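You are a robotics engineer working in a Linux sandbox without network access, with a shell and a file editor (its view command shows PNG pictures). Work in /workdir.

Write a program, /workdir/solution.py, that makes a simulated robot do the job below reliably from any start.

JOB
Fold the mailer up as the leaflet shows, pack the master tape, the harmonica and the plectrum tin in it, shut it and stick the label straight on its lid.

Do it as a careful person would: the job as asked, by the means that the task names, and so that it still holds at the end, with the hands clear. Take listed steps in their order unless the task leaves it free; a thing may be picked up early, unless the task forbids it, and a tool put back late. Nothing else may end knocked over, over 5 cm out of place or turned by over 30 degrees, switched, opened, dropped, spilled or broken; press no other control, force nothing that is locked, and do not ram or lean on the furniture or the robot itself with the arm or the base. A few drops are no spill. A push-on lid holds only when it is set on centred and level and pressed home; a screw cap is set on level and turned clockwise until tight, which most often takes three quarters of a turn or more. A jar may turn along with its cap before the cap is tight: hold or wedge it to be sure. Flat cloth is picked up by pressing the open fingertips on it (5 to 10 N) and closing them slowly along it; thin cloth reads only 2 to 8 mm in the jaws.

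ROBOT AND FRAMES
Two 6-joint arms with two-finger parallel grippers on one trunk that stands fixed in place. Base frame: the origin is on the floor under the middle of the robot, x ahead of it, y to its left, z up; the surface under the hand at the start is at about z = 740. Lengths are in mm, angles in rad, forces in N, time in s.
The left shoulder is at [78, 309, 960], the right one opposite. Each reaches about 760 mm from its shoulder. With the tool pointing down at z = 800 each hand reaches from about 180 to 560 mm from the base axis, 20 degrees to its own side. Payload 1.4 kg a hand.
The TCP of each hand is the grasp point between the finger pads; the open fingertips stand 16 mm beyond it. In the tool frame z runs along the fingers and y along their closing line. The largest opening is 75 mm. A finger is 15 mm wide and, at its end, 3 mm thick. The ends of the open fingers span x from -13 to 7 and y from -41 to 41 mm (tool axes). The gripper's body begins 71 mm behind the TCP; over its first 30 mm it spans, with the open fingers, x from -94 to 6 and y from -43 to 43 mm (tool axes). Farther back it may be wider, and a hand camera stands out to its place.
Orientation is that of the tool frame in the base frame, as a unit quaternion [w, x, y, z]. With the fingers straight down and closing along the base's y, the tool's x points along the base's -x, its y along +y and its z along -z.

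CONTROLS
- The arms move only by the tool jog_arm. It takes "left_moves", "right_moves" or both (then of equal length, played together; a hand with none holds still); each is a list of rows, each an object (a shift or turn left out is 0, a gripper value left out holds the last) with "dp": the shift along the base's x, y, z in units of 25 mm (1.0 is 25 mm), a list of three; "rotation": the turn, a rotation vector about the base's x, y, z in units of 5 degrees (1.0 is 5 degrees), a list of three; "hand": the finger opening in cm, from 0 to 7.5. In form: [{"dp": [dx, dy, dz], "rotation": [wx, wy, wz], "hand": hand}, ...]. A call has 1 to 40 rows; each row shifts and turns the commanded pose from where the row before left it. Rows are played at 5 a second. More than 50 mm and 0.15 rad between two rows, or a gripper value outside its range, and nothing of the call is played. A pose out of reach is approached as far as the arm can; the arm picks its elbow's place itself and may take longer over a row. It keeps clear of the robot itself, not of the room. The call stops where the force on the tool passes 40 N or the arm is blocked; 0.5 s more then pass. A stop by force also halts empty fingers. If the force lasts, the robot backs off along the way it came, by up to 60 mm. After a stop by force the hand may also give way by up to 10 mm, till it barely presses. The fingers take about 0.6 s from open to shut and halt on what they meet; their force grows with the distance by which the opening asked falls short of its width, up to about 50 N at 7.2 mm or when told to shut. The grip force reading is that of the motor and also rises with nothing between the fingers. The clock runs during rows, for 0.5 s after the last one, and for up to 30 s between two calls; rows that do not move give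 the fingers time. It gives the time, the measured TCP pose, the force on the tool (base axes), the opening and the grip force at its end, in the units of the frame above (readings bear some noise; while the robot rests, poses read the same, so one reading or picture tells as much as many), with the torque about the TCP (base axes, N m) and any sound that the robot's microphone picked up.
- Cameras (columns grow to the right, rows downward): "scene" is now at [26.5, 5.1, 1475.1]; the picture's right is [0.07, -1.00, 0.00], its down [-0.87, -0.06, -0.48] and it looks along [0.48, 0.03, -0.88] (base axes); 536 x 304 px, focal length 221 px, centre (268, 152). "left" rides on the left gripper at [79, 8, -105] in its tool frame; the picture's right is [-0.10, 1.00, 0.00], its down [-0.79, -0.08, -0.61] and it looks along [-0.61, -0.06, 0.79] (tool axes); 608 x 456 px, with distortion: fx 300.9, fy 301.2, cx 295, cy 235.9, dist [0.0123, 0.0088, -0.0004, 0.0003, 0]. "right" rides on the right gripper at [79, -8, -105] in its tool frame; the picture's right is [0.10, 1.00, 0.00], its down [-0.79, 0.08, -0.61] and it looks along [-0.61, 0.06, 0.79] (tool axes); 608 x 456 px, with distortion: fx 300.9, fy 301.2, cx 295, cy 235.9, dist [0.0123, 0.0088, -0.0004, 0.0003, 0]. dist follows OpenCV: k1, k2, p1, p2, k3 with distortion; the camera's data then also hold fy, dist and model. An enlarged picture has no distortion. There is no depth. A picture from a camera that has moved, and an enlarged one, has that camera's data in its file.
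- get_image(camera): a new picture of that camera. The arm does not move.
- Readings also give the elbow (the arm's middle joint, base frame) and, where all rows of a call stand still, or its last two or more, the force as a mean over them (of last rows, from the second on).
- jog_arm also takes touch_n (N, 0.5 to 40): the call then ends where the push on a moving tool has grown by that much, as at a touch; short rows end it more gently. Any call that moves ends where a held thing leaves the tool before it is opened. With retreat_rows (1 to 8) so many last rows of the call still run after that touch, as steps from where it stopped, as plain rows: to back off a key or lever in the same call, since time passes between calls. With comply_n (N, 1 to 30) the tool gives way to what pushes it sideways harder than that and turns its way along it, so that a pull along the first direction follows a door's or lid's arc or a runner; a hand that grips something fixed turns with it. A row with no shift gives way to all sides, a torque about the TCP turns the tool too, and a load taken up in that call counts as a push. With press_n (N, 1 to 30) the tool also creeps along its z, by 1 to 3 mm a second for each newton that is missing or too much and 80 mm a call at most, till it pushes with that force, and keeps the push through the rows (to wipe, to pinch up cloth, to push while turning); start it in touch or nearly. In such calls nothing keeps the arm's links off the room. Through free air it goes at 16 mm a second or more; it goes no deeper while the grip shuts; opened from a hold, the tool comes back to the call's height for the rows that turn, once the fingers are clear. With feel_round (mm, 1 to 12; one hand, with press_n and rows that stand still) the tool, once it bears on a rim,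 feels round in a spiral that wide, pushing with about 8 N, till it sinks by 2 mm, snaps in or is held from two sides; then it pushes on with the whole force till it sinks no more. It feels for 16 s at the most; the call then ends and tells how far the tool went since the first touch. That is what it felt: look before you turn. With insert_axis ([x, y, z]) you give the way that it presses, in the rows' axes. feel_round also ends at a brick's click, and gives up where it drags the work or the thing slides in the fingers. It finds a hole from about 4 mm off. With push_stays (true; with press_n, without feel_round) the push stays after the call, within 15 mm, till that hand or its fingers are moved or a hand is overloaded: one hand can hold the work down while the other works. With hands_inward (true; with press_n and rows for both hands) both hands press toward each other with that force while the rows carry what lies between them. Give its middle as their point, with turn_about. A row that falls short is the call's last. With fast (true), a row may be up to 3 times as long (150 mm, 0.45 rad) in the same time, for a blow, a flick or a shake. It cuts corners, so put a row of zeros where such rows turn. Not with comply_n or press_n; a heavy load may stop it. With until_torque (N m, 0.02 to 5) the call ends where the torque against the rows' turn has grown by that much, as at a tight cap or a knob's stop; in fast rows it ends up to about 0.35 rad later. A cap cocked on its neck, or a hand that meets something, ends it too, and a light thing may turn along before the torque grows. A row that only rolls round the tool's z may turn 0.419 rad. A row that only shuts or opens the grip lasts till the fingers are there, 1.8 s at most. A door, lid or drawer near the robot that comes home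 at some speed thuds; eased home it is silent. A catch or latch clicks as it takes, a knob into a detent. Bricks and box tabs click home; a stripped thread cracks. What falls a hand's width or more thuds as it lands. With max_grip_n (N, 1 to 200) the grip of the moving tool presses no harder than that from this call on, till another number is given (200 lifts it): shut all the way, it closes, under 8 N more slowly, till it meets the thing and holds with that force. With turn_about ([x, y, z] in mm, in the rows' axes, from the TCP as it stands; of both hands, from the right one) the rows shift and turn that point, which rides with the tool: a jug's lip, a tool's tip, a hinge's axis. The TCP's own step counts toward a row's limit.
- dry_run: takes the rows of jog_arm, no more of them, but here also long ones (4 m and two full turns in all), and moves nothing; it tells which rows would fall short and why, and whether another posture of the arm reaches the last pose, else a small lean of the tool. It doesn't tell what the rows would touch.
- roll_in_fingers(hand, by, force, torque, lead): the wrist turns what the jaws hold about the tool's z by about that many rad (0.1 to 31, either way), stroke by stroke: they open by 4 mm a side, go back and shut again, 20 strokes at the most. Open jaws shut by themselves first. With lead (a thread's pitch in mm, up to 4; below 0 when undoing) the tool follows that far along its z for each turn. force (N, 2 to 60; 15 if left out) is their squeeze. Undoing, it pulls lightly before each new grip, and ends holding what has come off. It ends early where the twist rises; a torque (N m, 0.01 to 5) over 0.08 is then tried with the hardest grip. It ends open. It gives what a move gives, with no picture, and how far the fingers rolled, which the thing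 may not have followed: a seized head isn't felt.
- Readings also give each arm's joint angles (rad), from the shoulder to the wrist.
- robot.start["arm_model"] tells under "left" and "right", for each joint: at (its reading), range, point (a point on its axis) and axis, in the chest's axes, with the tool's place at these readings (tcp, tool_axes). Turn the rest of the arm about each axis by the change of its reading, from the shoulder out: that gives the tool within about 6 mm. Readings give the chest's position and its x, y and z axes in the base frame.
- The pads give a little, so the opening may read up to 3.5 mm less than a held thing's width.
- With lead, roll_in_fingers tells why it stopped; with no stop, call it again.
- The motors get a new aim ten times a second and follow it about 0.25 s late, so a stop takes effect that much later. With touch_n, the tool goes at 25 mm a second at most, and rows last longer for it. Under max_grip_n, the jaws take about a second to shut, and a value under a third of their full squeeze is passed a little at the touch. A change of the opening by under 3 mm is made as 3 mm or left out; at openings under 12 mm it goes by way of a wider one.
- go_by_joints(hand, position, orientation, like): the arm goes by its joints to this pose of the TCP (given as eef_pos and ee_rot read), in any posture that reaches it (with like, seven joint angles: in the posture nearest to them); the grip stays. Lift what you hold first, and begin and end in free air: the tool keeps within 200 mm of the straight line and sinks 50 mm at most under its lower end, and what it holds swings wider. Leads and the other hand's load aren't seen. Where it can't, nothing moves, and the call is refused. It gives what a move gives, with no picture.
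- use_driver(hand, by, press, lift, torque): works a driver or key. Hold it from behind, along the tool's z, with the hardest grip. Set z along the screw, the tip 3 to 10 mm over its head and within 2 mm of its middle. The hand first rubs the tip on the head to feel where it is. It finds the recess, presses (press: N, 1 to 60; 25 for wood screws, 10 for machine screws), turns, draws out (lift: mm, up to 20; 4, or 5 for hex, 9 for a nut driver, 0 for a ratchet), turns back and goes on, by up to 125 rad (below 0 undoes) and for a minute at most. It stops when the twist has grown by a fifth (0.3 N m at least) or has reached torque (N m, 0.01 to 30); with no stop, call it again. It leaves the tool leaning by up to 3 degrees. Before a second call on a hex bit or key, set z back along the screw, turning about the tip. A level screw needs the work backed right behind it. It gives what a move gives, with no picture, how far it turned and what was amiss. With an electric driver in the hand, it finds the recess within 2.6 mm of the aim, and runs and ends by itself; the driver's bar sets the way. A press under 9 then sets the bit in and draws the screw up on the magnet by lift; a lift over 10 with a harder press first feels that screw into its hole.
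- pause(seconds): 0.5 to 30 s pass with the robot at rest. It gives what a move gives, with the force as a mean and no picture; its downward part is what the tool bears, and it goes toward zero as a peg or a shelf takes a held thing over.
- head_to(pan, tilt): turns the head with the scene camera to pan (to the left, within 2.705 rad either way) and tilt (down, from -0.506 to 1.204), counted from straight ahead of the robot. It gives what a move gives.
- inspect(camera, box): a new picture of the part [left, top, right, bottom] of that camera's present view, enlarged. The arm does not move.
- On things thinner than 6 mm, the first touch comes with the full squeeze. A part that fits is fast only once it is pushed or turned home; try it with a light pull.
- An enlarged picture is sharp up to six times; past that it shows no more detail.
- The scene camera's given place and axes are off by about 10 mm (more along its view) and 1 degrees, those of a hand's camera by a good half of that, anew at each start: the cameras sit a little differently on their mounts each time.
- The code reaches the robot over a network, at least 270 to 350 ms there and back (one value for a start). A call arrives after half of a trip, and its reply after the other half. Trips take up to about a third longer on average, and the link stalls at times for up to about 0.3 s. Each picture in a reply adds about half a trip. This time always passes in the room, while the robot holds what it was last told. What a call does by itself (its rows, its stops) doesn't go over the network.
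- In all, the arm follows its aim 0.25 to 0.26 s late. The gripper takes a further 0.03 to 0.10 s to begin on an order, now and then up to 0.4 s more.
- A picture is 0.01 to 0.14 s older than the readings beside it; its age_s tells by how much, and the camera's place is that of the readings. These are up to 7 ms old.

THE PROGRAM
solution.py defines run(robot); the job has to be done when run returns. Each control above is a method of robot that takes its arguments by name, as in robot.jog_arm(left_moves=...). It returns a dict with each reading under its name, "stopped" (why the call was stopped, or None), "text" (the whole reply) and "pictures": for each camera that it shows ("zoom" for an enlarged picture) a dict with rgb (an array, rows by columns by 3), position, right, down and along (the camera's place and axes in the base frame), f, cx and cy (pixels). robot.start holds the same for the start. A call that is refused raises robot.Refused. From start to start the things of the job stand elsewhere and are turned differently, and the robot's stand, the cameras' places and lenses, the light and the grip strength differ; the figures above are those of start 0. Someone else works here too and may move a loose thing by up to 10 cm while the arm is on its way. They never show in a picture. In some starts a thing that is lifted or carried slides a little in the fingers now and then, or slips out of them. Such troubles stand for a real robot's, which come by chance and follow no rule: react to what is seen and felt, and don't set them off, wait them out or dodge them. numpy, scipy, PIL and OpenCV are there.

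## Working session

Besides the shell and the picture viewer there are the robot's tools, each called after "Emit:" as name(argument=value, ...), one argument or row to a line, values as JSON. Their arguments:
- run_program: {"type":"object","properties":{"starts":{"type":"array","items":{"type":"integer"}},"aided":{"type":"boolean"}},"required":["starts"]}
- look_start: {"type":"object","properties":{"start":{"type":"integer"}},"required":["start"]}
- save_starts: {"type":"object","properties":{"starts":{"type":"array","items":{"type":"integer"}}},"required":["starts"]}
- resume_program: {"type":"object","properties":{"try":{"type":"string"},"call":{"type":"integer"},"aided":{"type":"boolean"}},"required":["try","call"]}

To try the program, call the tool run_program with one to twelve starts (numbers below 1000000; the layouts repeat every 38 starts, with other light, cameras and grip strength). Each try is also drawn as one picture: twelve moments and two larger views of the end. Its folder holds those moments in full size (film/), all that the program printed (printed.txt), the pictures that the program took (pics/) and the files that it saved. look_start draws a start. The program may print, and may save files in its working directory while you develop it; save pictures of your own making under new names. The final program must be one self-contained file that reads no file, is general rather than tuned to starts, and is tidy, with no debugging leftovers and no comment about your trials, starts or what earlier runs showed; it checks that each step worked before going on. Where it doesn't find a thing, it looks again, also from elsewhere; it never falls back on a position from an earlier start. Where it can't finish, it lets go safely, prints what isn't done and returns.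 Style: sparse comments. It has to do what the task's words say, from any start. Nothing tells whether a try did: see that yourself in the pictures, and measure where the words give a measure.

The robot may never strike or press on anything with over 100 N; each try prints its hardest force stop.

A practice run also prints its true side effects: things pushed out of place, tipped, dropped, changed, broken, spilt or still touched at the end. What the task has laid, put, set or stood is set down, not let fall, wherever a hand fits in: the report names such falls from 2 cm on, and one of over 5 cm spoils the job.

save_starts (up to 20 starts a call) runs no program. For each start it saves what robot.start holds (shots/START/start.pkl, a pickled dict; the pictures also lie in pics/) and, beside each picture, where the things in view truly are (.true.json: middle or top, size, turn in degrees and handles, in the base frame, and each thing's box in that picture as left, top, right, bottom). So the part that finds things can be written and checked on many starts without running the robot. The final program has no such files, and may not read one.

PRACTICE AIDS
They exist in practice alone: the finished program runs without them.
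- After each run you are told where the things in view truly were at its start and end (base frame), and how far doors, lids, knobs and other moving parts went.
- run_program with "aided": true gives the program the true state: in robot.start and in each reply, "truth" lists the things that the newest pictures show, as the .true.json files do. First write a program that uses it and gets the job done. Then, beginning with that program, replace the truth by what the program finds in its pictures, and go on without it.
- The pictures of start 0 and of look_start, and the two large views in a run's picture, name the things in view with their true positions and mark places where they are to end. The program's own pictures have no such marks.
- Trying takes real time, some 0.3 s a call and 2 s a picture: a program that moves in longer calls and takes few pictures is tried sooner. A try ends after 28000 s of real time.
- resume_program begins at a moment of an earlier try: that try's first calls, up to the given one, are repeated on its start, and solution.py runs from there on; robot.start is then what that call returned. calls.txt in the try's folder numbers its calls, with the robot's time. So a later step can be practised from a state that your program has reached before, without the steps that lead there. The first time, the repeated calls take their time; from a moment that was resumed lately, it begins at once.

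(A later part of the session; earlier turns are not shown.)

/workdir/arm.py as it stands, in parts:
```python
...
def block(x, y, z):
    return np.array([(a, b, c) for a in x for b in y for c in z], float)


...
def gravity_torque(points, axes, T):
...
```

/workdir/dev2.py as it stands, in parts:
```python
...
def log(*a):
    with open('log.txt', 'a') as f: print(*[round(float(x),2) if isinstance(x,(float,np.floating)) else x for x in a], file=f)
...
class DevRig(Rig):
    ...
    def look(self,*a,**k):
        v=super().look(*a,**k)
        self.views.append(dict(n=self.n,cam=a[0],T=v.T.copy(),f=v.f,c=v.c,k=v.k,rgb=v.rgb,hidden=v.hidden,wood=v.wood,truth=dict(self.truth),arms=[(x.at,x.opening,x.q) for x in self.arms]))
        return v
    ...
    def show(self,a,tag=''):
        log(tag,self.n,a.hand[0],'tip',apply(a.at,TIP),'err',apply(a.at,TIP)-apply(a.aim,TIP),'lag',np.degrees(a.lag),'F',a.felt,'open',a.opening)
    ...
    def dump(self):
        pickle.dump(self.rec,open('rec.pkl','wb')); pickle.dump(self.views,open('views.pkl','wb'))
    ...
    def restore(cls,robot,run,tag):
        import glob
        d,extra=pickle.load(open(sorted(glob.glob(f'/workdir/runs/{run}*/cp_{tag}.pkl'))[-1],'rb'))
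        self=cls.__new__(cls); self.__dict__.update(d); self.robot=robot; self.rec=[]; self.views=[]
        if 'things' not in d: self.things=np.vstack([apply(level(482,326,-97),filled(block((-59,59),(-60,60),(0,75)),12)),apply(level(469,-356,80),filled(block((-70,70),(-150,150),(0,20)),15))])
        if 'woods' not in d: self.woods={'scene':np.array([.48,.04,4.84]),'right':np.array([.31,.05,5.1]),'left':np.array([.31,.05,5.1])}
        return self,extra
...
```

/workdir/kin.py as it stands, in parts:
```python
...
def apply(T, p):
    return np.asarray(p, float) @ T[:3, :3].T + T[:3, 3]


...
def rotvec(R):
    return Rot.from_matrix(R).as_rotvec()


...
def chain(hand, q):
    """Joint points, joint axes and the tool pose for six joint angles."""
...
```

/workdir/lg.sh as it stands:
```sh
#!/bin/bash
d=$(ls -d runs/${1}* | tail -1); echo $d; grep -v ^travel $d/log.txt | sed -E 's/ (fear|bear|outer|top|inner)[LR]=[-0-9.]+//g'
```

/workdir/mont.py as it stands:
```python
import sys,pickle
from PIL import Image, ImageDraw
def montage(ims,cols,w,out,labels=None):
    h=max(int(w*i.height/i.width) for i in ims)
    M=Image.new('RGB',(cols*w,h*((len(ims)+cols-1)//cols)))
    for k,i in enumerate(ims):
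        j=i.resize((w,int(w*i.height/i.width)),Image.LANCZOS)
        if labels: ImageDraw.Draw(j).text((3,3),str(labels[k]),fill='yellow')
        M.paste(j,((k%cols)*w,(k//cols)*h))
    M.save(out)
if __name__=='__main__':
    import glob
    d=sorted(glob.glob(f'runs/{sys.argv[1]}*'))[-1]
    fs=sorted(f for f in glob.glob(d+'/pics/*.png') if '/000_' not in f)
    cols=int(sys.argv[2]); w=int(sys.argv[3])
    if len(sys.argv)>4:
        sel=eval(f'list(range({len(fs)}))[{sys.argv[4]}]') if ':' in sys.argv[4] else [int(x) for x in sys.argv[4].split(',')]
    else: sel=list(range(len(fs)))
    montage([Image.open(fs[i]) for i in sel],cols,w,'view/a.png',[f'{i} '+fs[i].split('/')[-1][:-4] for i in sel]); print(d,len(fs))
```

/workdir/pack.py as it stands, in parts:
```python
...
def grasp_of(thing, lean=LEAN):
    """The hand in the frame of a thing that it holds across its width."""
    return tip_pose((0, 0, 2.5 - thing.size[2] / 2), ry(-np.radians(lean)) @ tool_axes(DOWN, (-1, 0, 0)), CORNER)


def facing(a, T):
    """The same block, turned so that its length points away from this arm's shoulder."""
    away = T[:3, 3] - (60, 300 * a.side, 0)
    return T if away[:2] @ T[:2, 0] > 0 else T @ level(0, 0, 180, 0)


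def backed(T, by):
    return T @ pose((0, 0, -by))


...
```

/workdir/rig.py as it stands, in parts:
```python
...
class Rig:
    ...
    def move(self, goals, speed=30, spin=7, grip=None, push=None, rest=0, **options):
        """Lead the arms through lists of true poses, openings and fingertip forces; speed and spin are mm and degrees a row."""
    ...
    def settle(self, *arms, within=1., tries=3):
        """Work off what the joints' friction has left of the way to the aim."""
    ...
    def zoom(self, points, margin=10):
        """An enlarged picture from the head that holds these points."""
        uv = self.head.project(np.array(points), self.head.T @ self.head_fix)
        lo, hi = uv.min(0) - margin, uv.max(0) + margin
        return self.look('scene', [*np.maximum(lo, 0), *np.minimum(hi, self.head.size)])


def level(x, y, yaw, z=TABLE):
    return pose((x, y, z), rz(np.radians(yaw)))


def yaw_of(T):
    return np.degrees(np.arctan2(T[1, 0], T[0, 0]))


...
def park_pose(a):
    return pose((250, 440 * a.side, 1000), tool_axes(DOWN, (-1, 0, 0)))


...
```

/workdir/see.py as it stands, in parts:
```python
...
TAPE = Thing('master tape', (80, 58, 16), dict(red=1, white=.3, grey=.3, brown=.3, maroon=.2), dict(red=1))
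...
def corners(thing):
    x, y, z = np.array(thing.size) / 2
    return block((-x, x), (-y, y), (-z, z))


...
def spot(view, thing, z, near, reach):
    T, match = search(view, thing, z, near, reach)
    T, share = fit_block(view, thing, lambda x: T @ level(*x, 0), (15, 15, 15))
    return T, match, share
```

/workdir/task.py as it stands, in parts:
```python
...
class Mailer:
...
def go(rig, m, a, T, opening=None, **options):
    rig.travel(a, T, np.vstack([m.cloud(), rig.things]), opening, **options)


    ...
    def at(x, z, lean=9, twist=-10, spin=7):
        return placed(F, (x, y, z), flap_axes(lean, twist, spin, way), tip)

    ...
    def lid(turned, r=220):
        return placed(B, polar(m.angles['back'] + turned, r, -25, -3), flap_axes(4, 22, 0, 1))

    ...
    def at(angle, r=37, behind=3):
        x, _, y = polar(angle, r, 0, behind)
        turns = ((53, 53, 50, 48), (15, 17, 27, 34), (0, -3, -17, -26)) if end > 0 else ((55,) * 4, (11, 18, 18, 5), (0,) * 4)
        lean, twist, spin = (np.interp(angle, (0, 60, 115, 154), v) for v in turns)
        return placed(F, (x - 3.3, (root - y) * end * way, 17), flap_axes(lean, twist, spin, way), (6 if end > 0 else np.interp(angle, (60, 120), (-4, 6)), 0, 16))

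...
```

```bash
cd /workdir; ./lg.sh 056; cat layouts.py; cat fake.py check.py t3.py opt.py t4.py
```

```text
runs/056_start21
locate [435.7 -95.5] -92.55 {} moved [ 0.1  0.2 -0. ] sd [1.7 1.8 0.3] 366 436
0.84 {'name': 'mailer', 'centre': [431.0, -93.0, 741.0], 'size': [166.0, 113.0, 3.0], 'yaw': -93.0, 'tilt': 0, 'foot_top_z': [740.0, 743.0], 'n': 226}
master tape [ 557.5 -371.3  752. ] 84.97 0.62 1.0 {'name': 'master tape', 'centre': [551.0, -372.0, 752.0], 'size': [80.0, 58.0, 16.0], 'yaw': 85.0, 'tilt': 0, 'foot_top_z': [744.0, 760.0], 'n': 227}
item master tape [ 558.4 -368.4  752. ] -94.84 0.27 1.0 (np.float64(3.0590261046752585), np.float64(0.19215180826446834)) [551.0, -372.0, 752.0]
at item 234 r tip [ 556.2 -373.2  746.9] err [-1.8 -0.6 -2.4] lag [ 0.2 -2.6  2.5 -1.3 -0.6  0.5] F [ 3.8  0.1 -0.9] open 74.9
grip 36.4
in hand master tape [155.7  -0.5 -47.9] [ -0.  -16.2   0.2] 1.0
over 247 r tip [444.8 -96.5 758.8] err [ 1.  -0.6 -1.4] lag [ 0.4 -1.9  0.8 -0.6  1.   0.7] F [ 1.   1.  -2.5] open 0.0
down 248 r tip [439.7 -99.3 743.4] err [-4.1 -3.4 -4.8] lag [ 0.5  1.1  1.4 -0.9  0.6 -0.2] F [-0.8  0.3  2.8] open 0.0
{'name': 'master tape', 'centre': [576.0, -374.0, 752.0], 'size': [80.0, 58.0, 16.0], 'yaw': 83.0, 'tilt': 0, 'foot_top_z': [744.0, 760.0], 'n': 248}
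locate [438.2 -84.5] -91.04 {} moved [-11.1   2.    1.5] sd [1.7 1.9 0.3] 352 433
0.81 {'name': 'mailer', 'centre': [434.0, -81.0, 741.0], 'size': [166.0, 113.0, 3.0], 'yaw': -91.0, 'tilt': 0, 'foot_top_z': [740.0, 743.0], 'n': 252}
plectrum tin [ 378.6 -345.8  752. ] 89.19 0.76 0.88 {'name': 'plectrum tin', 'centre': [370.0, -345.0, 752.0], 'size': [60.0, 46.0, 16.0], 'yaw': 88.0, 'tilt': 0, 'foot_top_z': [744.0, 760.0], 'n': 253}
item plectrum tin [ 378.1 -345.5  752. ] -91.82 0.15 0.82 (np.float64(0.5626337080619741), np.float64(1.0026374045316424)) [370.0, -345.0, 752.0]
at item 260 r tip [ 382.3 -350.9  750.9] err [ 4.4 -1.2  1.7] lag [ 0.4  0.8  1.2  0.7 -0.7  0.9] F [0.3 1.  1. ] open 71.8
grip 45.1
in hand plectrum tin [-55.9   0.3  27.8] [ -0. -29.   0.] 0.95
over 273 r tip [447.6 -83.8 778. ] err [1.2 0.8 1.8] lag [ 0.4 -1.7 -0.2  0.2  1.2 -0.2] F [-0.6 -0.1 -2.3] open 45.1
down 274 r tip [438.3 -88.4 755.9] err [-8.1 -3.8 -8.3] lag [ 0.3  0.9  1.2 -1.2  0.7  0.7] F [0.1 0.2 1.1] open 45.1
{'name': 'plectrum tin', 'centre': [427.0, -87.0, 759.0], 'size': [60.0, 46.0, 16.0], 'yaw': 179.0, 'tilt': 3, 'foot_top_z': [749.0, 769.0], 'n': 274}
locate [438.4 -83.8] -91.14 {} moved [-0.7  0.2 -0.1] sd [1.7 1.8 0.3] 375 435
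0.86 {'name': 'mailer', 'centre': [434.0, -81.0, 741.0], 'size': [166.0, 113.0, 3.0], 'yaw': -91.0, 'tilt': 0, 'foot_top_z': [740.0, 743.0], 'n': 278}
harmonica [ 463.2 -357.9  753. ] 80.13 0.84 0.5 {'name': 'harmonica', 'centre': [456.0, -358.0, 753.0], 'size': [100.0, 27.0, 18.0], 'yaw': 78.0, 'tilt': 0, 'foot_top_z': [744.0, 762.0], 'n': 279}
item harmonica [ 466.4 -354.7  753. ] 77.73 0.84 0.96 (np.float64(4.543198553798329), np.float64(2.3978369983392693)) [456.0, -358.0, 753.0]
at item 286 r tip [ 475.  -351.3  754.4] err [ 7.7 -0.7  5.1] lag [-0.3 -2.5  0.9 -1.1  0.6  0.6] F [-0.5  0.8 -1.7] open 52.8
grip 26.2
in hand harmonica [ 4.1  0.7 -6.8] [ 0.  -0.3  0.1] 0.52
  TEXT 296 the right forearm leant on something, up to 7 N
STOPPED 297 stopped in row 2 (right hand): the arm was blocked (forearm on something outside); the commanded pose is now the measured one
  TEXT 297 the right forearm leant on something, up to 13 N
stopped in row 2 (right hand): the arm was blocked (forearm on something outside); the commanded pose is now the measured one
from dev2 import *
import json,glob
def layout(s):
    t={}
    for f in sorted(glob.glob(f'/workdir/shots/{s}/pics/*.true.json')):
        for x in json.load(open(f))['things']: t.setdefault(x['name'],x)
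    return t
def rect(t):
    a,b=t['size'][0]/2,t['size'][1]/2
    return apply(level(*t['centre'][:2],t['yaw']),[(a,b,0),(-a,b,0),(-a,-b,0),(a,-b,0)])
if __name__=='__main__':
    tiles=[]
    for s in range(38):
        t=layout(s); st=pickle.load(open(f'shots/{s}/start.pkl','rb')); v=View(st['pictures']['scene'])
        k=5.5; Y,X=np.meshgrid(700-k*np.arange(236),1000-k*np.arange(180))
        uv=v.project(np.stack([X,Y,0*X+740],-1)).astype('f4')
        im=cv2.remap(v.rgb,uv[...,0],uv[...,1],cv2.INTER_LINEAR)
        px=lambda p:np.round(np.c_[(700-p[:,1])/k,(1000-p[:,0])/k]).astype(np.int32)
        for n in('label feeder','purple post tray'):
            if n in t: cv2.polylines(im,[px(rect(t[n]))],True,(255,255,0))
        for n,P in panel_poses({}).items():
            cv2.polylines(im,[px(apply(level(390,0,-90)@P,[(x,y,0) for x,y in PANELS[n][3]]))],True,(255,0,0))
        cv2.putText(im,f"{s} {t['mailer']['yaw']:.0f}" if 'mailer' in t else str(s),(2,14),0,.5,(255,255,255),1)
        tiles.append(im)
    tiles+=[tiles[0]*0]*2
    cv2.imwrite('view/a.png',np.vstack([np.hstack(tiles[i:i+8]) for i in range(0,40,8)])[...,::-1])
"""Run production moves offline and report clearances."""
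from check import *
import task, arm
from scipy.spatial.distance import cdist
class FArm:
    def __init__(s,h): s.hand,s.side=h,SIDE[h]; s.push=np.zeros(3); s.opening=s.grip=0; s.aim=task.tip_pose((270,270*s.side,930),task.hand_axes(s,10,0,50))
    at=property(lambda s:s.aim)
    yielding=Arm.yielding
    def margin(s,T): return ik(s.hand,T)[1]
class Fake(Rig):
    def __init__(s,m,skip=()): s.left,s.right=s.arms=[FArm(h) for h in HANDS]; s.m=m; s.skip=skip; s.states=[]; s.n=0; s.things=np.zeros((0,3))
    def angles(s): return ''
    def settle(s,*a,**k): pass
    def move(s,goals,speed=30,spin=7,grip=None,push=None,rest=0,**o):
        import inspect
        grip,push=grip or {},push or {}
        goals={a:[g] if isinstance(g,np.ndarray) else list(g) for a,g in goals.items()}
        for a in(*grip,*push): goals.setdefault(a,[a.aim])
        for a in grip:
            if not np.ndim(grip[a]): a.opening=a.grip=grip[a]
        W={}
        def worst(k,v,info=''):
            if v<W.get(k,(1e9,))[0]: W[k]=(v,info)
        for i in range(max(map(len,goals.values()))):
            A={a:a.aim for a in goals}; O={a:a.opening for a in goals}
            for t in(.34,.67,1):
                for a,g in goals.items():
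                    a.aim=between(A[a],g[min(i,len(g)-1)],t); F=np.reshape(push.get(a,a.push),(-1,3)); a.push=F[min(i,len(F)-1)]
                    if np.ndim(grip.get(a,0)): a.opening=a.grip=O[a]+t*(grip[a][i]-O[a])
                B=[arm_balls(a.hand,a.aim,a.opening) for a in s.arms]
                d=ball_gap(B[0][0],B[1][0])
                if d<W.get('hands',(35,))[0]:
                    P,Q=B[0][0][::3],B[1][0][::3]; D=cdist(P[:,:3],Q[:,:3])-P[:,3:]-Q[:,3]; u,v=np.unravel_index(D.argmin(),D.shape)
                    W['hands']=(d,f'wp{i} L{apply(inv(s.left.aim),P[u,:3]).round()} R{apply(inv(s.right.aim),Q[v,:3]).round()}')
                for a,(b,mg,n) in zip(s.arms,B):
                    if a not in goals: continue
                    q=ik(a.hand,a.aim)[0]; u=q+a.yielding(q,a.push); mm=np.minimum(u-Q_LOW,Q_HIGH-u)
                    if min(mg,mm.min())<.1: worst(a.hand[0]+'joint',np.degrees(min(mg,mm.min())),f'wp{i} j{mm.argmin()}')
                    c=apply(chain(a.hand,u)[2],np.vstack(hand_parts(a.opening))); body=np.maximum(c[:,0]-150,c[:,2]-855).min()
                    if body<20: worst(a.hand[0]+'body',body,f'wp{i}')
                    loc=apply(inv(a.aim),b[:,:3])[:,2]; tb=(b[loc<-45,2]-b[loc<-45,3]).min()-740
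                    if tb<25: worst(a.hand[0]+'table',tb,f'wp{i}')
                    for k,v in panel_gaps(b[loc<-6],s.m.T,s.m.angles).items():
                        if v<8 and k not in s.skip and panel_poses(s.m.angles)[k][2,2]<.99: worst(a.hand[0]+k,v,f'wp{i}')
        s.n+=1; s.states.append((s.m.T,dict(s.m.angles),{a.hand:(a.aim,a.opening) for a in s.arms}))
        f=[x for x in inspect.stack()[1:5] if x.function not in('swing','travel','go')][0]
        if W: print(s.n-1,f.function,f.lineno,'; '.join(f'{k} {v:.0f} {i}' for k,(v,i) in W.items()))
    def draw(s,*ks): cv2.imwrite('view/a.png',np.vstack([render(*s.states[k]) for k in ks]))
task.log=lambda *a:None
import rig as _r; _r.log=print
"""Offline clearance checks for motion design."""
from dev2 import *
from scipy.spatial import cKDTree, ConvexHull
from functools import lru_cache
def surface(p,step=5):
    h=ConvexHull(p); out=[]
    for t in h.simplices:
        a,b,c=p[t]; n=int(max(np.linalg.norm(a-b),np.linalg.norm(a-c),np.linalg.norm(b-c))/step)+1
        out+=[a+(b-a)*i/n+(c-a)*j/n for i in range(n+1) for j in range(n+1-i)]
    out=np.array(out); _,i=np.unique(np.round(out/(step*.6)),axis=0,return_index=True)
    return np.vstack([out[i],p])
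@lru_cache(None)
def hand_cloud(o): return np.vstack([surface(p) for p in hand_parts(o)])
def capsule(a,b,r):
    n=int(np.linalg.norm(b-a)/10)+2
    return np.c_[np.linspace(a,b,n),[r]*n]
def arm_balls(hand,T,opening):
    q,m=ik(hand,T); P,_,_=chain(hand,q); c=apply(T,hand_cloud(int(opening)))
    wrist=apply(T,(-44,0,-140))
    return np.vstack([np.c_[c,np.zeros(len(c))],capsule(P[1],P[2],45),capsule(P[2],P[3],42),capsule(P[3],P[4],38),capsule(P[4],wrist,33)]),m,len(c)
def ball_gap(A,B):
    best=1e9
    for r in np.unique(B[:,3]):
        d,_=cKDTree(B[B[:,3]==r,:3]).query(A[:,:3]); best=min(best,(d-r-A[:,3]).min())
    return best
SD={}
for n,(_,_,_,o) in PANELS.items():
    im=np.zeros((1200,1200),np.uint8); cv2.fillPoly(im,[np.round((np.array(o)+600)).astype(np.int32)],1)
    SD[n]=cv2.distanceTransform(1-im,cv2.DIST_L2,5)
def panel_gaps(balls,box,angles):
    out={}
    for n,P in panel_poses(angles).items():
        p=apply(inv(box@P),balls[:,:3]); i=np.clip(np.round(p[:,:2]+600).astype(int),0,1199)
        out[n]=(np.hypot(SD[n][i[:,1],i[:,0]],p[:,2])-1.5-balls[:,3]).min()
    return out
def report(box,angles,poses,tag='',tipzone=22,near=15):
    """poses: {hand:(T,opening)}"""
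    s=tag; B={}
    for h,(T,o) in poses.items():
        b,m,n=arm_balls(h,T,o); B[h]=b
        far=np.r_[apply(inv(T),b[:n,:3])[:,2]<16-tipzone,np.ones(len(b)-n,bool)]
        g=panel_gaps(b[far],box,angles)
        q=ik(h,T)[0]; j=np.argmin(np.minimum(q-Q_LOW,Q_HIGH-q))
        body=b[apply(inv(T),b[:,:3])[:,2]<-45]
        s+=f' | {h[0]} m{np.degrees(m):.0f}(j{j}) tab{(body[:,2]-body[:,3]).min()-740:.0f} '+' '.join(f'{k}:{v:.0f}' for k,v in g.items() if v<near and (angles.get(k,0) or k[1:4]=='ear' or k[:3] in('lid','win','tuc','inn')))
    if len(B)==2: s+=f' | hands {ball_gap(B["left"],B["right"]):.0f}'
    return s
def render(box,angles,poses,k=1.):
    ims=[]
    for V in (np.array([[1,0,0],[0,-1,0],[0,0,1.]]),np.array([[1,0,0],[0,0,-1],[0,-1,0.]]),np.array([[0,1,0],[0,0,-1],[1,0,0.]])):
        im=np.full((420,520,3),255,np.uint8); items=[]
        c=np.array([260,250 if V[2,2] else 380])
        for n,P in panel_poses(angles).items():
            items.append((apply(P,[(x,y,0) for x,y in PANELS[n][3]])@V.T,(150,150,0),False))
        for h,(T,o) in poses.items():
            for p in hand_parts(o): items.append((apply(inv(box)@T,p)@V.T,(0,0,200) if h=='right' else (200,0,0),True))
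            P=apply(inv(box),chain(h,ik(h,T)[0])[0])@V.T
            cv2.polylines(im,[(P[:,:2]*k+c).astype(np.int32)],False,(170,170,170),3)
        for p,col,hull in items:
            uv=(p[:,:2]*k+c).astype(np.int32)
            cv2.polylines(im,[cv2.convexHull(uv) if hull else uv],True,col,1,cv2.LINE_AA)
        ims.append(im)
    return np.hstack(ims)
from fake import *
from task import *
import lid; from lid import *
lid.log=lambda *a:0
import sys
y=float(sys.argv[1])
m=Mailer(level(430,y,-90)); g=Fake(m); L,R=g.arms; g.zoom=lambda *a:0; g.clicks=0
m.angles=dict(back=89,front=89,tuck=97,wingL=85,wingR=85,**{k+s:90 for k in ('outer','top','inner','fear','bear') for s in 'LR'})
g.skip=('lid','tuck','wingL','wingR')
hold_wall_top(g,m,R); shut_lid(g,m)
g.draw(*[int(x) for x in sys.argv[2:]])
from fake import *
from task import *
import itertools
def clear(m,hand,T,opening=0,skip=(),other=None,tipzone=14,table=22):
    b,mg,n=arm_balls(hand,T,opening); loc=apply(inv(T),b[:,:3])[:,2]
    g={k:v for k,v in panel_gaps(b[loc<16-tipzone],m.T,m.angles).items() if k not in skip and panel_poses(m.angles)[k][2,2]<.99}
    g['table']=(b[loc<-30,2]-b[loc<-30,3]).min()-740-table+10; g['joint']=np.degrees(mg)*2
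    c=b[:n,:3]; g['body']=np.maximum(c[:,0]-150,c[:,2]-855).min()
    if other is not None: g['hands']=ball_gap(b,other)-20
    return g
def best(m,hand,f,grid,top=4,**k):
    out=[]
    for p in itertools.product(*grid):
        g=clear(m,hand,f(*p),**k); v=np.array(list(g.values())); out.append((-5*np.log(np.exp(-v/5).sum()),p,g))
    out.sort(key=lambda x:-x[0])
    for s,p,g in out[:top]: print(p,{k:round(v) for k,v in g.items() if v<18})
from opt import *
from lid import *
m=Mailer(level(430,-93,-90)); g=Fake(m); L,R=g.arms
m.angles=dict(back=88,front=88,**{k+s:90 for k in ('outer','top','inner','fear','bear') for s in 'LR'})
print(np.degrees(L.margin(lid_grasp(m))),np.degrees(L.margin(lid_grasp(m,95))))
other=arm_balls('left',lid_grasp(m),3)[0]
F = lid_frame(m) @ pose((0, 110, 0))
for angle in (0,45,90,125,155):
    m.angles['tuck']=angle; print(angle)
    y,_,z=polar(angle,48,0,2)
    best(m,'right',lambda o,n,s:tip_pose(apply(F,(25,y,z)),hand_axes(R,o,n,s),(6,0,16)),[(30,45,60,75),(0,15,30,45),(-30,0,30)],top=4,other=other,tipzone=16)
```

```bash
cd /workdir; python3 mont.py 056 4 400 0:12; cat runs/056_start21/calls.txt | tail -70 | cut -c1-160
```

```text
runs/056_start21 16
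228 563.0 s jog_arm
229 563.5 s get_image
230 565.6 s jog_arm
231 567.5 s jog_arm
232 568.8 s jog_arm
233 570.0 s jog_arm
234 571.3 s jog_arm
235 573.6 s jog_arm
236 575.6 s jog_arm
237 587.4 s jog_arm
238 587.8 s get_image
239 588.5 s inspect
240 590.1 s jog_arm
241 591.4 s jog_arm
242 592.7 s jog_arm
243 594.0 s jog_arm
244 596.7 s jog_arm
245 598.0 s jog_arm
246 599.2 s jog_arm
247 600.5 s jog_arm
248 602.4 s jog_arm
249 604.1 s jog_arm
250 607.0 s jog_arm
251 611.7 s jog_arm
252 612.1 s inspect
253 612.8 s inspect
254 617.9 s jog_arm
255 618.3 s get_image
256 620.5 s jog_arm
257 622.5 s jog_arm
258 623.7 s jog_arm
259 625.0 s jog_arm
260 626.2 s jog_arm
261 628.5 s jog_arm
262 630.5 s jog_arm
263 637.5 s jog_arm
264 637.9 s get_image
265 638.7 s inspect
266 640.3 s jog_arm
267 641.6 s jog_arm
268 643.0 s jog_arm
269 644.3 s jog_arm
270 646.7 s jog_arm
271 648.0 s jog_arm
272 649.3 s jog_arm
273 650.5 s jog_arm
274 652.5 s jog_arm
275 654.1 s jog_arm
276 656.8 s jog_arm
277 661.6 s jog_arm
278 662.0 s inspect
279 662.7 s inspect
280 667.3 s jog_arm
281 667.6 s get_image
282 670.0 s jog_arm
283 672.0 s jog_arm
284 673.2 s jog_arm
285 674.5 s jog_arm
286 675.7 s jog_arm
287 678.0 s jog_arm
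288 680.2 s jog_arm
289 686.0 s jog_arm
290 686.4 s get_image
291 687.0 s inspect
292 688.6 s jog_arm
293 689.9 s jog_arm
294 691.1 s jog_arm
295 692.3 s jog_arm
296 694.4 s jog_arm
297 696.1 s jog_arm
```

View /workdir/view/a.png

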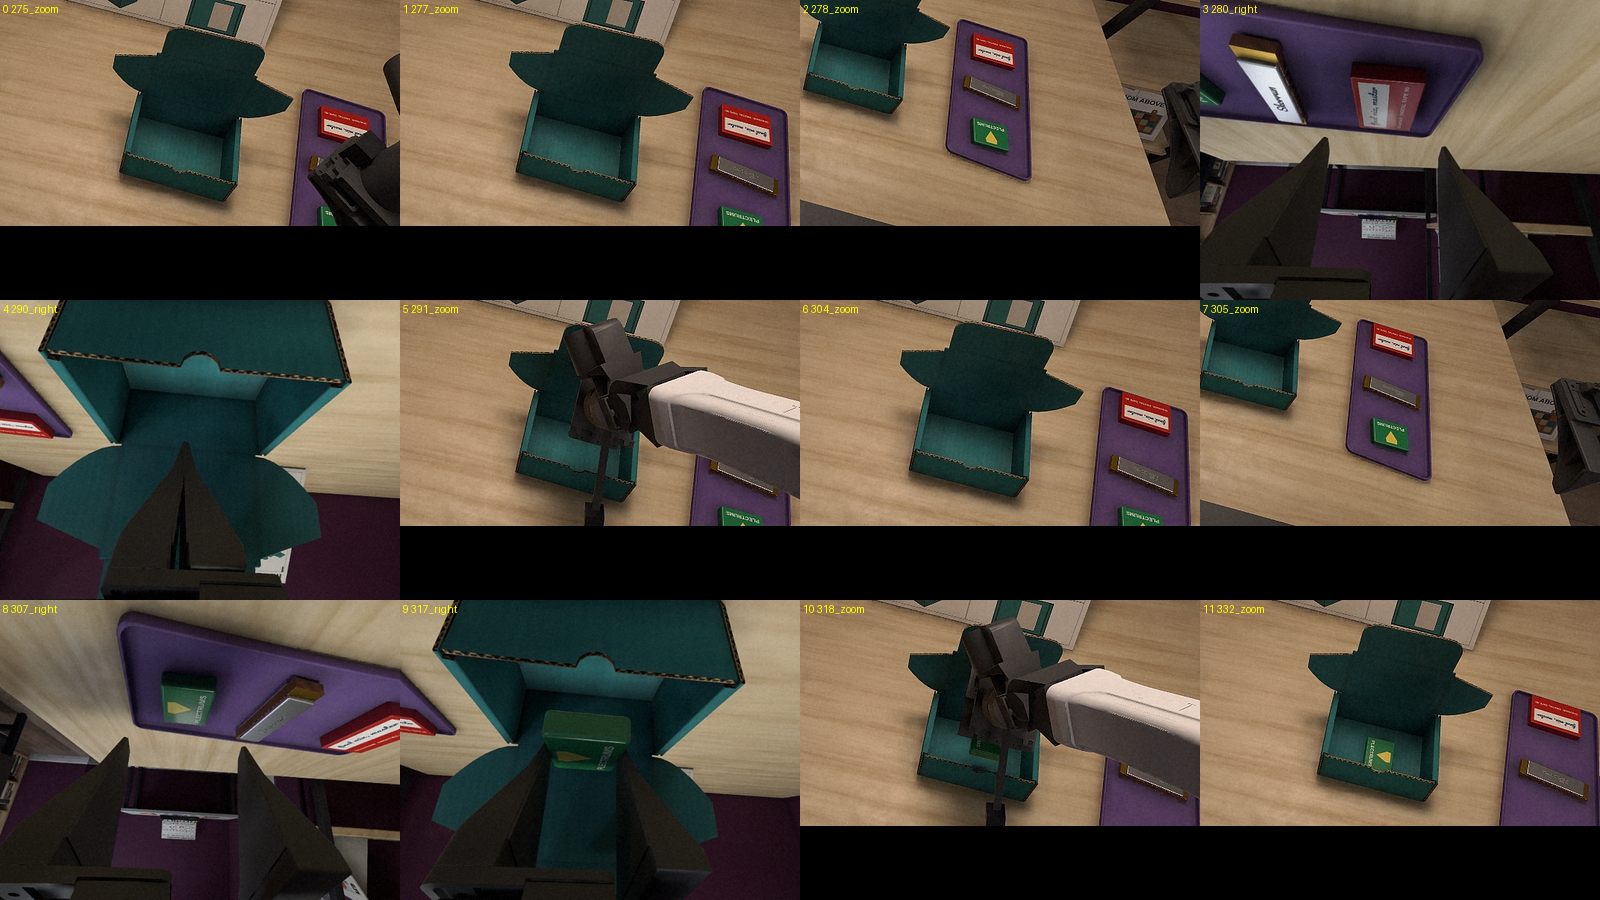

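```bash
cd /workdir; cat > solution.py <<'E'
import sys
sys.path.insert(0,'/workdir')
from dev2 import *
import task, lid, pack
from pack import *
task.log=lid.log=pack.log=log
def run(robot):
    g,e=DevRig.restore(robot,'040','open'); L,R=g.arms; m=e['m']
    try:
        th=TAPE
        go(g,m,R,park_pose(R),rest=1)
        v=g.zoom(apply(level(463,-353,0),block((-190,190),(-150,150),(0,))),0)
        T,a,b=spot(v,th,744+th.size[2]/2,(463,-353),200); log(th.name,T[:3,3],yaw_of(T),a,b,g.truth[th.name])
        T, grasp = facing(R, T), grasp_of(th)
        go(g,m,R,backed(T@grasp,75),75,rest=1)
        def see(tag):
            g.look('right'); g.zoom(apply(T,corners(th)),25); g.show(R,tag); log(g.truth[th.name]['centre'],g.truth[th.name]['yaw'],g.truth[th.name]['tilt'],np.degrees(rotvec(R.at[:3,:3]@R.aim[:3,:3].T)))
        see('75')
        g.move({R:[backed(T@grasp,45),backed(T@grasp,25)]},speed=15,rest=1); see('25')
        g.move({R:T@grasp},speed=8,rest=1); see('0')
        g.settle(R); see('settled')
        g.move({},grip={R:60},rest=3); see('60')
        g.move({},grip={R:50},rest=3); see('50')
    except Failed as e: log(e)
    finally: g.dump()
E
```

```text
(no output)
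```

Emit:
resume_program(
  try="040_start21",
  call=224,
  aided=true,
)

```text
start 21: the program ran to its end; ended at 579 s after 22 calls; force stops 0; side effects: post tape is still touched; picture: runs/057_start21/film.png
truly, at the start (base frame, mm): mailer middle [402.0, -11.0, 741.0], turned -102.0 degrees; master tape middle [550.0, -368.0, 752.0], turned 83.0 degrees; mailer inside top [406.0, -12.0, 743.0], turned -102.0 degrees; harmonica middle [455.0, -352.0, 753.0], turned 76.0 degrees; plectrum tin middle [369.0, -336.0, 752.0], turned 86.0 degrees; label middle [439.0, 334.0, 815.0], turned -97.0 degrees; label feeder middle [476.0, 329.0, 777.0], turned -97.0 degrees; mailer left inner wall middle [443.0, 181.0, 741.0], turned to 0.0 degrees (shut 90.0, open 0.0); purple post tray middle [463.0, -353.0, 746.0], turned 80.0 degrees; mailer left wall top middle [435.0, 144.0, 741.0], turned to 0.0 degrees (shut 90.0, open 0.0); mailer left front ear middle [335.0, 111.0, 741.0], turned to -0.0 degrees (shut 90.0, open 0.0); mailer left outer wall middle [427.0, 106.0, 741.0], turned to -0.0 degrees (shut 90.0, open 0.0); mailer right inner wall middle [362.0, -203.0, 741.0], turned to 0.0 degrees (shut 90.0, open 0.0); mailer front wall middle [313.0, 8.0, 741.0], turned to 0.0 degrees (shut 90.0, open 0.0); mailer left back ear middle [513.0, 74.0, 741.0], turned to 0.0 degrees (shut 90.0, open 0.0)
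truly, at the end (base frame, mm): mailer middle [431.0, -93.0, 741.0], turned -93.0 degrees; master tape middle [557.0, -372.0, 752.0], turned 84.0 degrees; mailer inside top [435.0, -93.0, 743.0], turned -93.0 degrees; harmonica middle [456.0, -358.0, 753.0], turned 78.0 degrees; plectrum tin middle [370.0, -345.0, 752.0], turned 88.0 degrees; label middle [439.0, 334.0, 815.0], turned -97.0 degrees; purple post tray middle [464.0, -359.0, 746.0], turned 82.0 degrees; mailer right lid wing middle [485.0, -194.0, 867.0], turned to 0.0 degrees (shut 90.0, open 0.0); mailer right outer wall middle [427.0, -176.0, 777.0], turned to 89.7 degrees (shut 90.0, open 0.0); mailer right wall top middle [427.0, -173.0, 813.0], turned to 82.2 degrees (shut 90.0, open 0.0); mailer right inner wall middle [427.0, -169.0, 778.0], turned to 97.2 degrees (shut 90.0, open 0.0); label feeder middle [476.0, 329.0, 777.0], turned -97.0 degrees; mailer back wall middle [488.0, -96.0, 777.0], turned to 89.0 degrees (shut 90.0, open 0.0); mailer lid middle [490.0, -96.0, 867.0], turned to -0.6 degrees (shut 90.0, open 0.0); mailer tuck flap middle [493.0, -96.0, 954.0], turned to -1.0 degrees (shut 90.0, open 0.0); mailer front wall middle [374.0, -90.0, 777.0], turned to 89.0 degrees (shut 90.0, open 0.0)
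truly, parts that move: mailer left inner wall turns from 90 (shut) to 0 (open) degrees: 0 at the start, 0 to 91 on the way, 91 at the end; mailer left wall top turns from 90 (shut) to 0 (open) degrees: 0 at the start, 0 to 88.4 on the way, 88.4 at the end; mailer left front ear turns from 90 (shut) to 0 (open) degrees: -0 at the start, -0 to 89.5 on the way, 89.5 at the end; mailer left outer wall turns from 90 (shut) to 0 (open) degrees: -0 at the start, -0 to 89.6 on the way, 89.6 at the end; mailer right inner wall turns from 90 (shut) to 0 (open) degrees: 0 at the start, 0 to 97.2 on the way, 97.2 at the end; mailer front wall turns from 90 (shut) to 0 (open) degrees: 0 at the start, 0 to 89 on the way, 89 at the end; mailer left back ear turns from 90 (shut) to 0 (open) degrees: 0 at the start, 0 to 0 on the way, 0 at the end; mailer right wall top turns from 90 (shut) to 0 (open) degrees: 82.2 at the start, 82.2 to 82.2 on the way, 82.2 at the end
```

```bash
cd /workdir; ./lg.sh; python3 mont.py $(ls runs | tail -1) 4 400 1:
```

```text
runs/057_start21
master tape [ 557.5 -371.3  752. ] 85.02 0.62 1.0 {'name': 'master tape', 'centre': [551.0, -372.0, 752.0], 'size': [80.0, 58.0, 16.0], 'yaw': 85.0, 'tilt': 0, 'foot_top_z': [744.0, 760.0], 'n': 226}
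75 229 r tip [ 563.3 -334.3  809.5] err [ 2.6  0.5 -2.6] lag [0.5 0.3 0.4 0.3 1.2 1.4] F [-4.4 -0.6 -0.9] open 74.9
[551.0, -372.0, 752.0] 85.0 0 [0.6 0.3 0.4]
25 232 r tip [ 559.3 -363.2  767.6] err [ 1.  -1.3 -2.6] lag [-0.2  0.4  2.  -1.   0.8 -0.2] F [ 0.3 -0.2  0.1] open 74.9
[551.0, -372.0, 752.0] 85.0 0 [0.2 0.4 0.1]
0 235 r tip [ 558.2 -375.7  747.2] err [ 1.  -0.2 -2. ] lag [-0.3  0.6  1.9 -1.   0.9 -0.1] F [-1.2 -0.2  1.7] open 74.9
[551.0, -372.0, 752.0] 85.0 0 [0.3 0.4 0.2]
settled 240 r tip [ 554.5 -376.6  747.6] err [-2.6 -1.1 -1.7] lag [ 0.2 -2.6  2.5 -1.2  0.7  0.6] F [ 4.4 -0.6  0.1] open 74.9
[551.0, -372.0, 752.0] 85.0 0 [-0.1  0.3 -0.1]
60 243 r tip [ 567.6 -376.1  762.1] err [10.4 -0.6 12.9] lag [ 0.4  0.2  1.1 -0.3  0.1  0.5] F [-4.2 -0.4  0.2] open 59.8
[558.0, -372.0, 752.0] 84.0 0 [-0.2 -1.9 -0. ]
50 246 r tip [ 566.9 -375.9  758.8] err [ 9.7 -0.5  9.6] lag [ 0.3  1.4  2.6 -1.1 -0.8  0.1] F [2.  0.1 5.6] open 50.0
[557.0, -372.0, 752.0] 84.0 0 [-0.4 -1.6  0.1]
runs/057_start21 14
```

View /workdir/view/a.png

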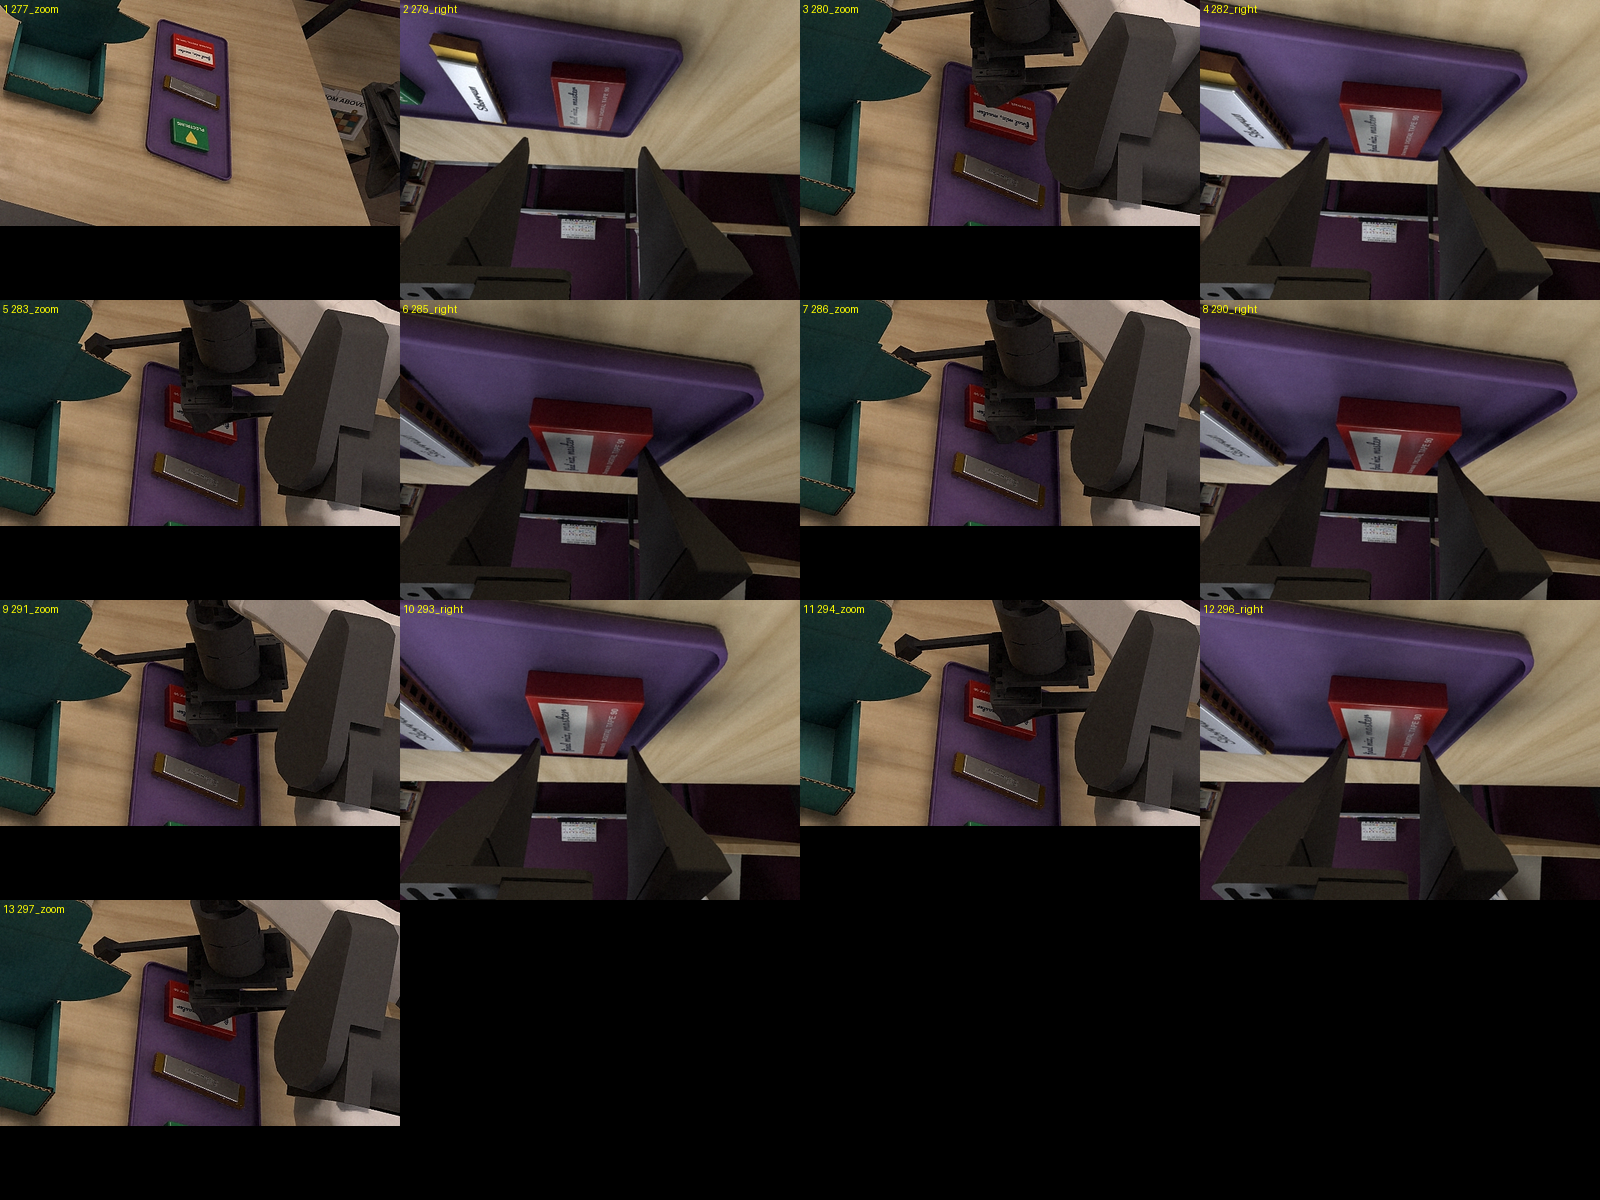

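```bash
cd /workdir; ls runs | tr '\n' ' '; cat > an9.py <<'E'
from dev2 import *
import glob,sys
rows={0:[],1:[]}
for f in sorted(glob.glob('runs/0*_start21/rec.pkl')):
    try: rec=pickle.load(open(f,'rb'))
    except Exception as e: continue
    prev=None
    for r in rec:
        if 'arms' not in r or not isinstance(r['arms'][0],dict) or 'way' not in r['arms'][0]: continue
        for k,a in enumerate(r['arms']):
            if prev is not None and np.abs(a['push']).max()<1e-6 and apply(a['at'],TIP)[2]>850:
                dq=a['q']-prev['arms'][k]['q']
                gt=gravity_torque(*chain(HANDS[k],a['q']))
                rows[k].append(np.r_[np.degrees(a['lag']),a['way'],gt,np.degrees(dq)])
        prev=r
for k in (0,1):
    D=np.array(rows[k]); print(HANDS[k],len(D))
    for j in range(6):
        s=(np.abs(D[:,6+j])>.99)&(np.abs(D[:,18+j])>1.5)
        y,w,g=D[s,j],D[s,6+j],D[s,12+j]
        A=np.c_[w,g,w*np.abs(g),np.ones(len(w))]
        x=least_squares(lambda x:np.r_[A@x-y,x*.05],np.zeros(4),loss='soft_l1',f_scale=.1).x
        e=A@x-y
        print(j,s.sum(),'g',g.min().round(1),g.max().round(1),'coef',x.round(2).tolist(),'res',np.percentile(np.abs(e),[50,90]).round(2).tolist(),'old',np.percentile(np.abs(y-w*np.degrees(FRICTION[j])),[50,90]).round(2).tolist())
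E
python3 an9.py
```

```text
002_start1 004_start0 005_start0 006_start0 006_start15 007_start0 008_start21 009_start21 010_start21 011_start21 012_start21 013_start21 014_start21 015_start21 016_start21 017_start21 018_start21 019_start21 020_start21 021_start21 022_start21 023_start21 024_start21 025_start21 026_start21 027_start21 028_start21 029_start21 030_start21 031_start21 032_start21 033_start21 034_start21 035_start21 036_start21 037_start21 038_start21 039_start21 040_start21 041_start21 042_start21 043_start21 044_start21 045_start21 046_start21 047_start21 048_start21 049_start21 050_start21 051_start21 052_start21 053_start21 054_start21 055_start14 055_start21 055_start28 055_start3 055_start33 055_start8 056_start21 057_start21 left 365
0 100 g 0.0 0.0 coef [0.38, 0.0, 0.0, -0.06] res [0.08, 0.33] old [0.09, 0.39]
1 115 g 3.7 12.4 coef [0.75, -0.08, 0.07, 0.22] res [0.2, 0.45] old [0.38, 0.93]
2 113 g 4.3 6.5 coef [-0.54, 0.19, 0.27, -0.75] res [0.33, 0.79] old [0.34, 1.02]
3 121 g -0.2 1.5 coef [0.72, -0.21, 0.31, -0.05] res [0.18, 0.91] old [0.44, 1.16]
4 116 g -0.1 0.6 coef [0.63, -0.05, 1.4, -0.15] res [0.12, 0.44] old [0.31, 0.9]
5 107 g -0.1 0.0 coef [0.72, -1.95, 2.13, -0.14] res [0.18, 0.57] old [0.21, 0.82]
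right 148
0 70 g 0.0 0.0 coef [0.49, 0.0, 0.0, 0.15] res [0.19, 0.46] old [0.23, 0.48]
1 85 g 3.5 12.3 coef [2.37, -0.25, -0.09, 1.67] res [0.26, 1.08] old [0.45, 1.4]
2 86 g 4.5 6.0 coef [1.52, -0.83, -0.08, 4.92] res [0.47, 2.26] old [0.71, 2.25]
3 85 g -0.3 1.2 coef [1.84, 1.89, -1.4, -1.23] res [0.24, 1.14] old [0.32, 1.46]
4 70 g -0.4 0.6 coef [0.67, -0.93, 0.18, 0.05] res [0.16, 0.42] old [0.24, 0.58]
5 76 g -0.1 0.0 coef [0.81, -0.65, 1.05, 0.21] res [0.3, 0.86] old [0.41, 1.01]
```

```bash
cd /workdir; cat > an10.py <<'E'
from dev2 import *
import glob,sys
def collect(pat):
    rows={0:[],1:[]}
    for f in sorted(glob.glob(pat)):
        try: rec=pickle.load(open(f,'rb'))
        except Exception as e: continue
        prev=None
        for r in rec:
            if 'arms' not in r or not isinstance(r['arms'][0],dict) or 'way' not in r['arms'][0]: continue
            for k,a in enumerate(r['arms']):
                if prev is not None and np.abs(a['push']).max()<1e-6 and apply(a['at'],TIP)[2]>835 and np.linalg.norm(apply(a['at'],TIP)-apply(a['aim'],TIP))<20:
                    dq=a['q']-prev['arms'][k]['q']
                    if np.abs(dq).max()<.002: continue
                    gt=gravity_torque(*chain(HANDS[k],a['q']))
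                    rows[k].append(np.r_[np.degrees(a['lag']),a['way'],gt,np.degrees(dq),np.degrees(a['q'])])
            prev=r
    return {k:np.array(v) for k,v in rows.items()}
def plot(rows):
    tiles=[]
    for k in (0,1):
        D=rows[k]; t=[]
        for j in range(6):
            im=np.full((300,260,3),255,np.uint8)
            x=D[:,12+j] if j in(1,2,3,4) else D[:,24+j]; lo,hi=x.min(),x.max()
            for v in range(-3,4): cv2.line(im,(0,150-45*v),(260,150-45*v),(220,220,220) if v else (0,0,0))
            for a,b,w in zip(x,D[:,j],D[:,6+j]):
                cv2.circle(im,(int(10+240*(a-lo)/(hi-lo+1e-9)),int(150-45*b)),2,(0,0,255) if w>.99 else (255,0,0) if w<-.99 else (0,180,0),-1)
            cv2.putText(im,f'{HANDS[k][0]}{j} {lo:.1f}..{hi:.1f}',(5,14),0,.45,(0,0,0)); t.append(im)
        tiles.append(np.hstack(t))
    return np.vstack(tiles)
if __name__=='__main__':
    cv2.imwrite('view/a.png',np.vstack([plot(collect(p)) for p in sys.argv[1:]]))
E
python3 an10.py 'runs/0*_start21/rec.pkl' 'runs/055_start[3]/rec.pkl'
```

```text
(no output)
```

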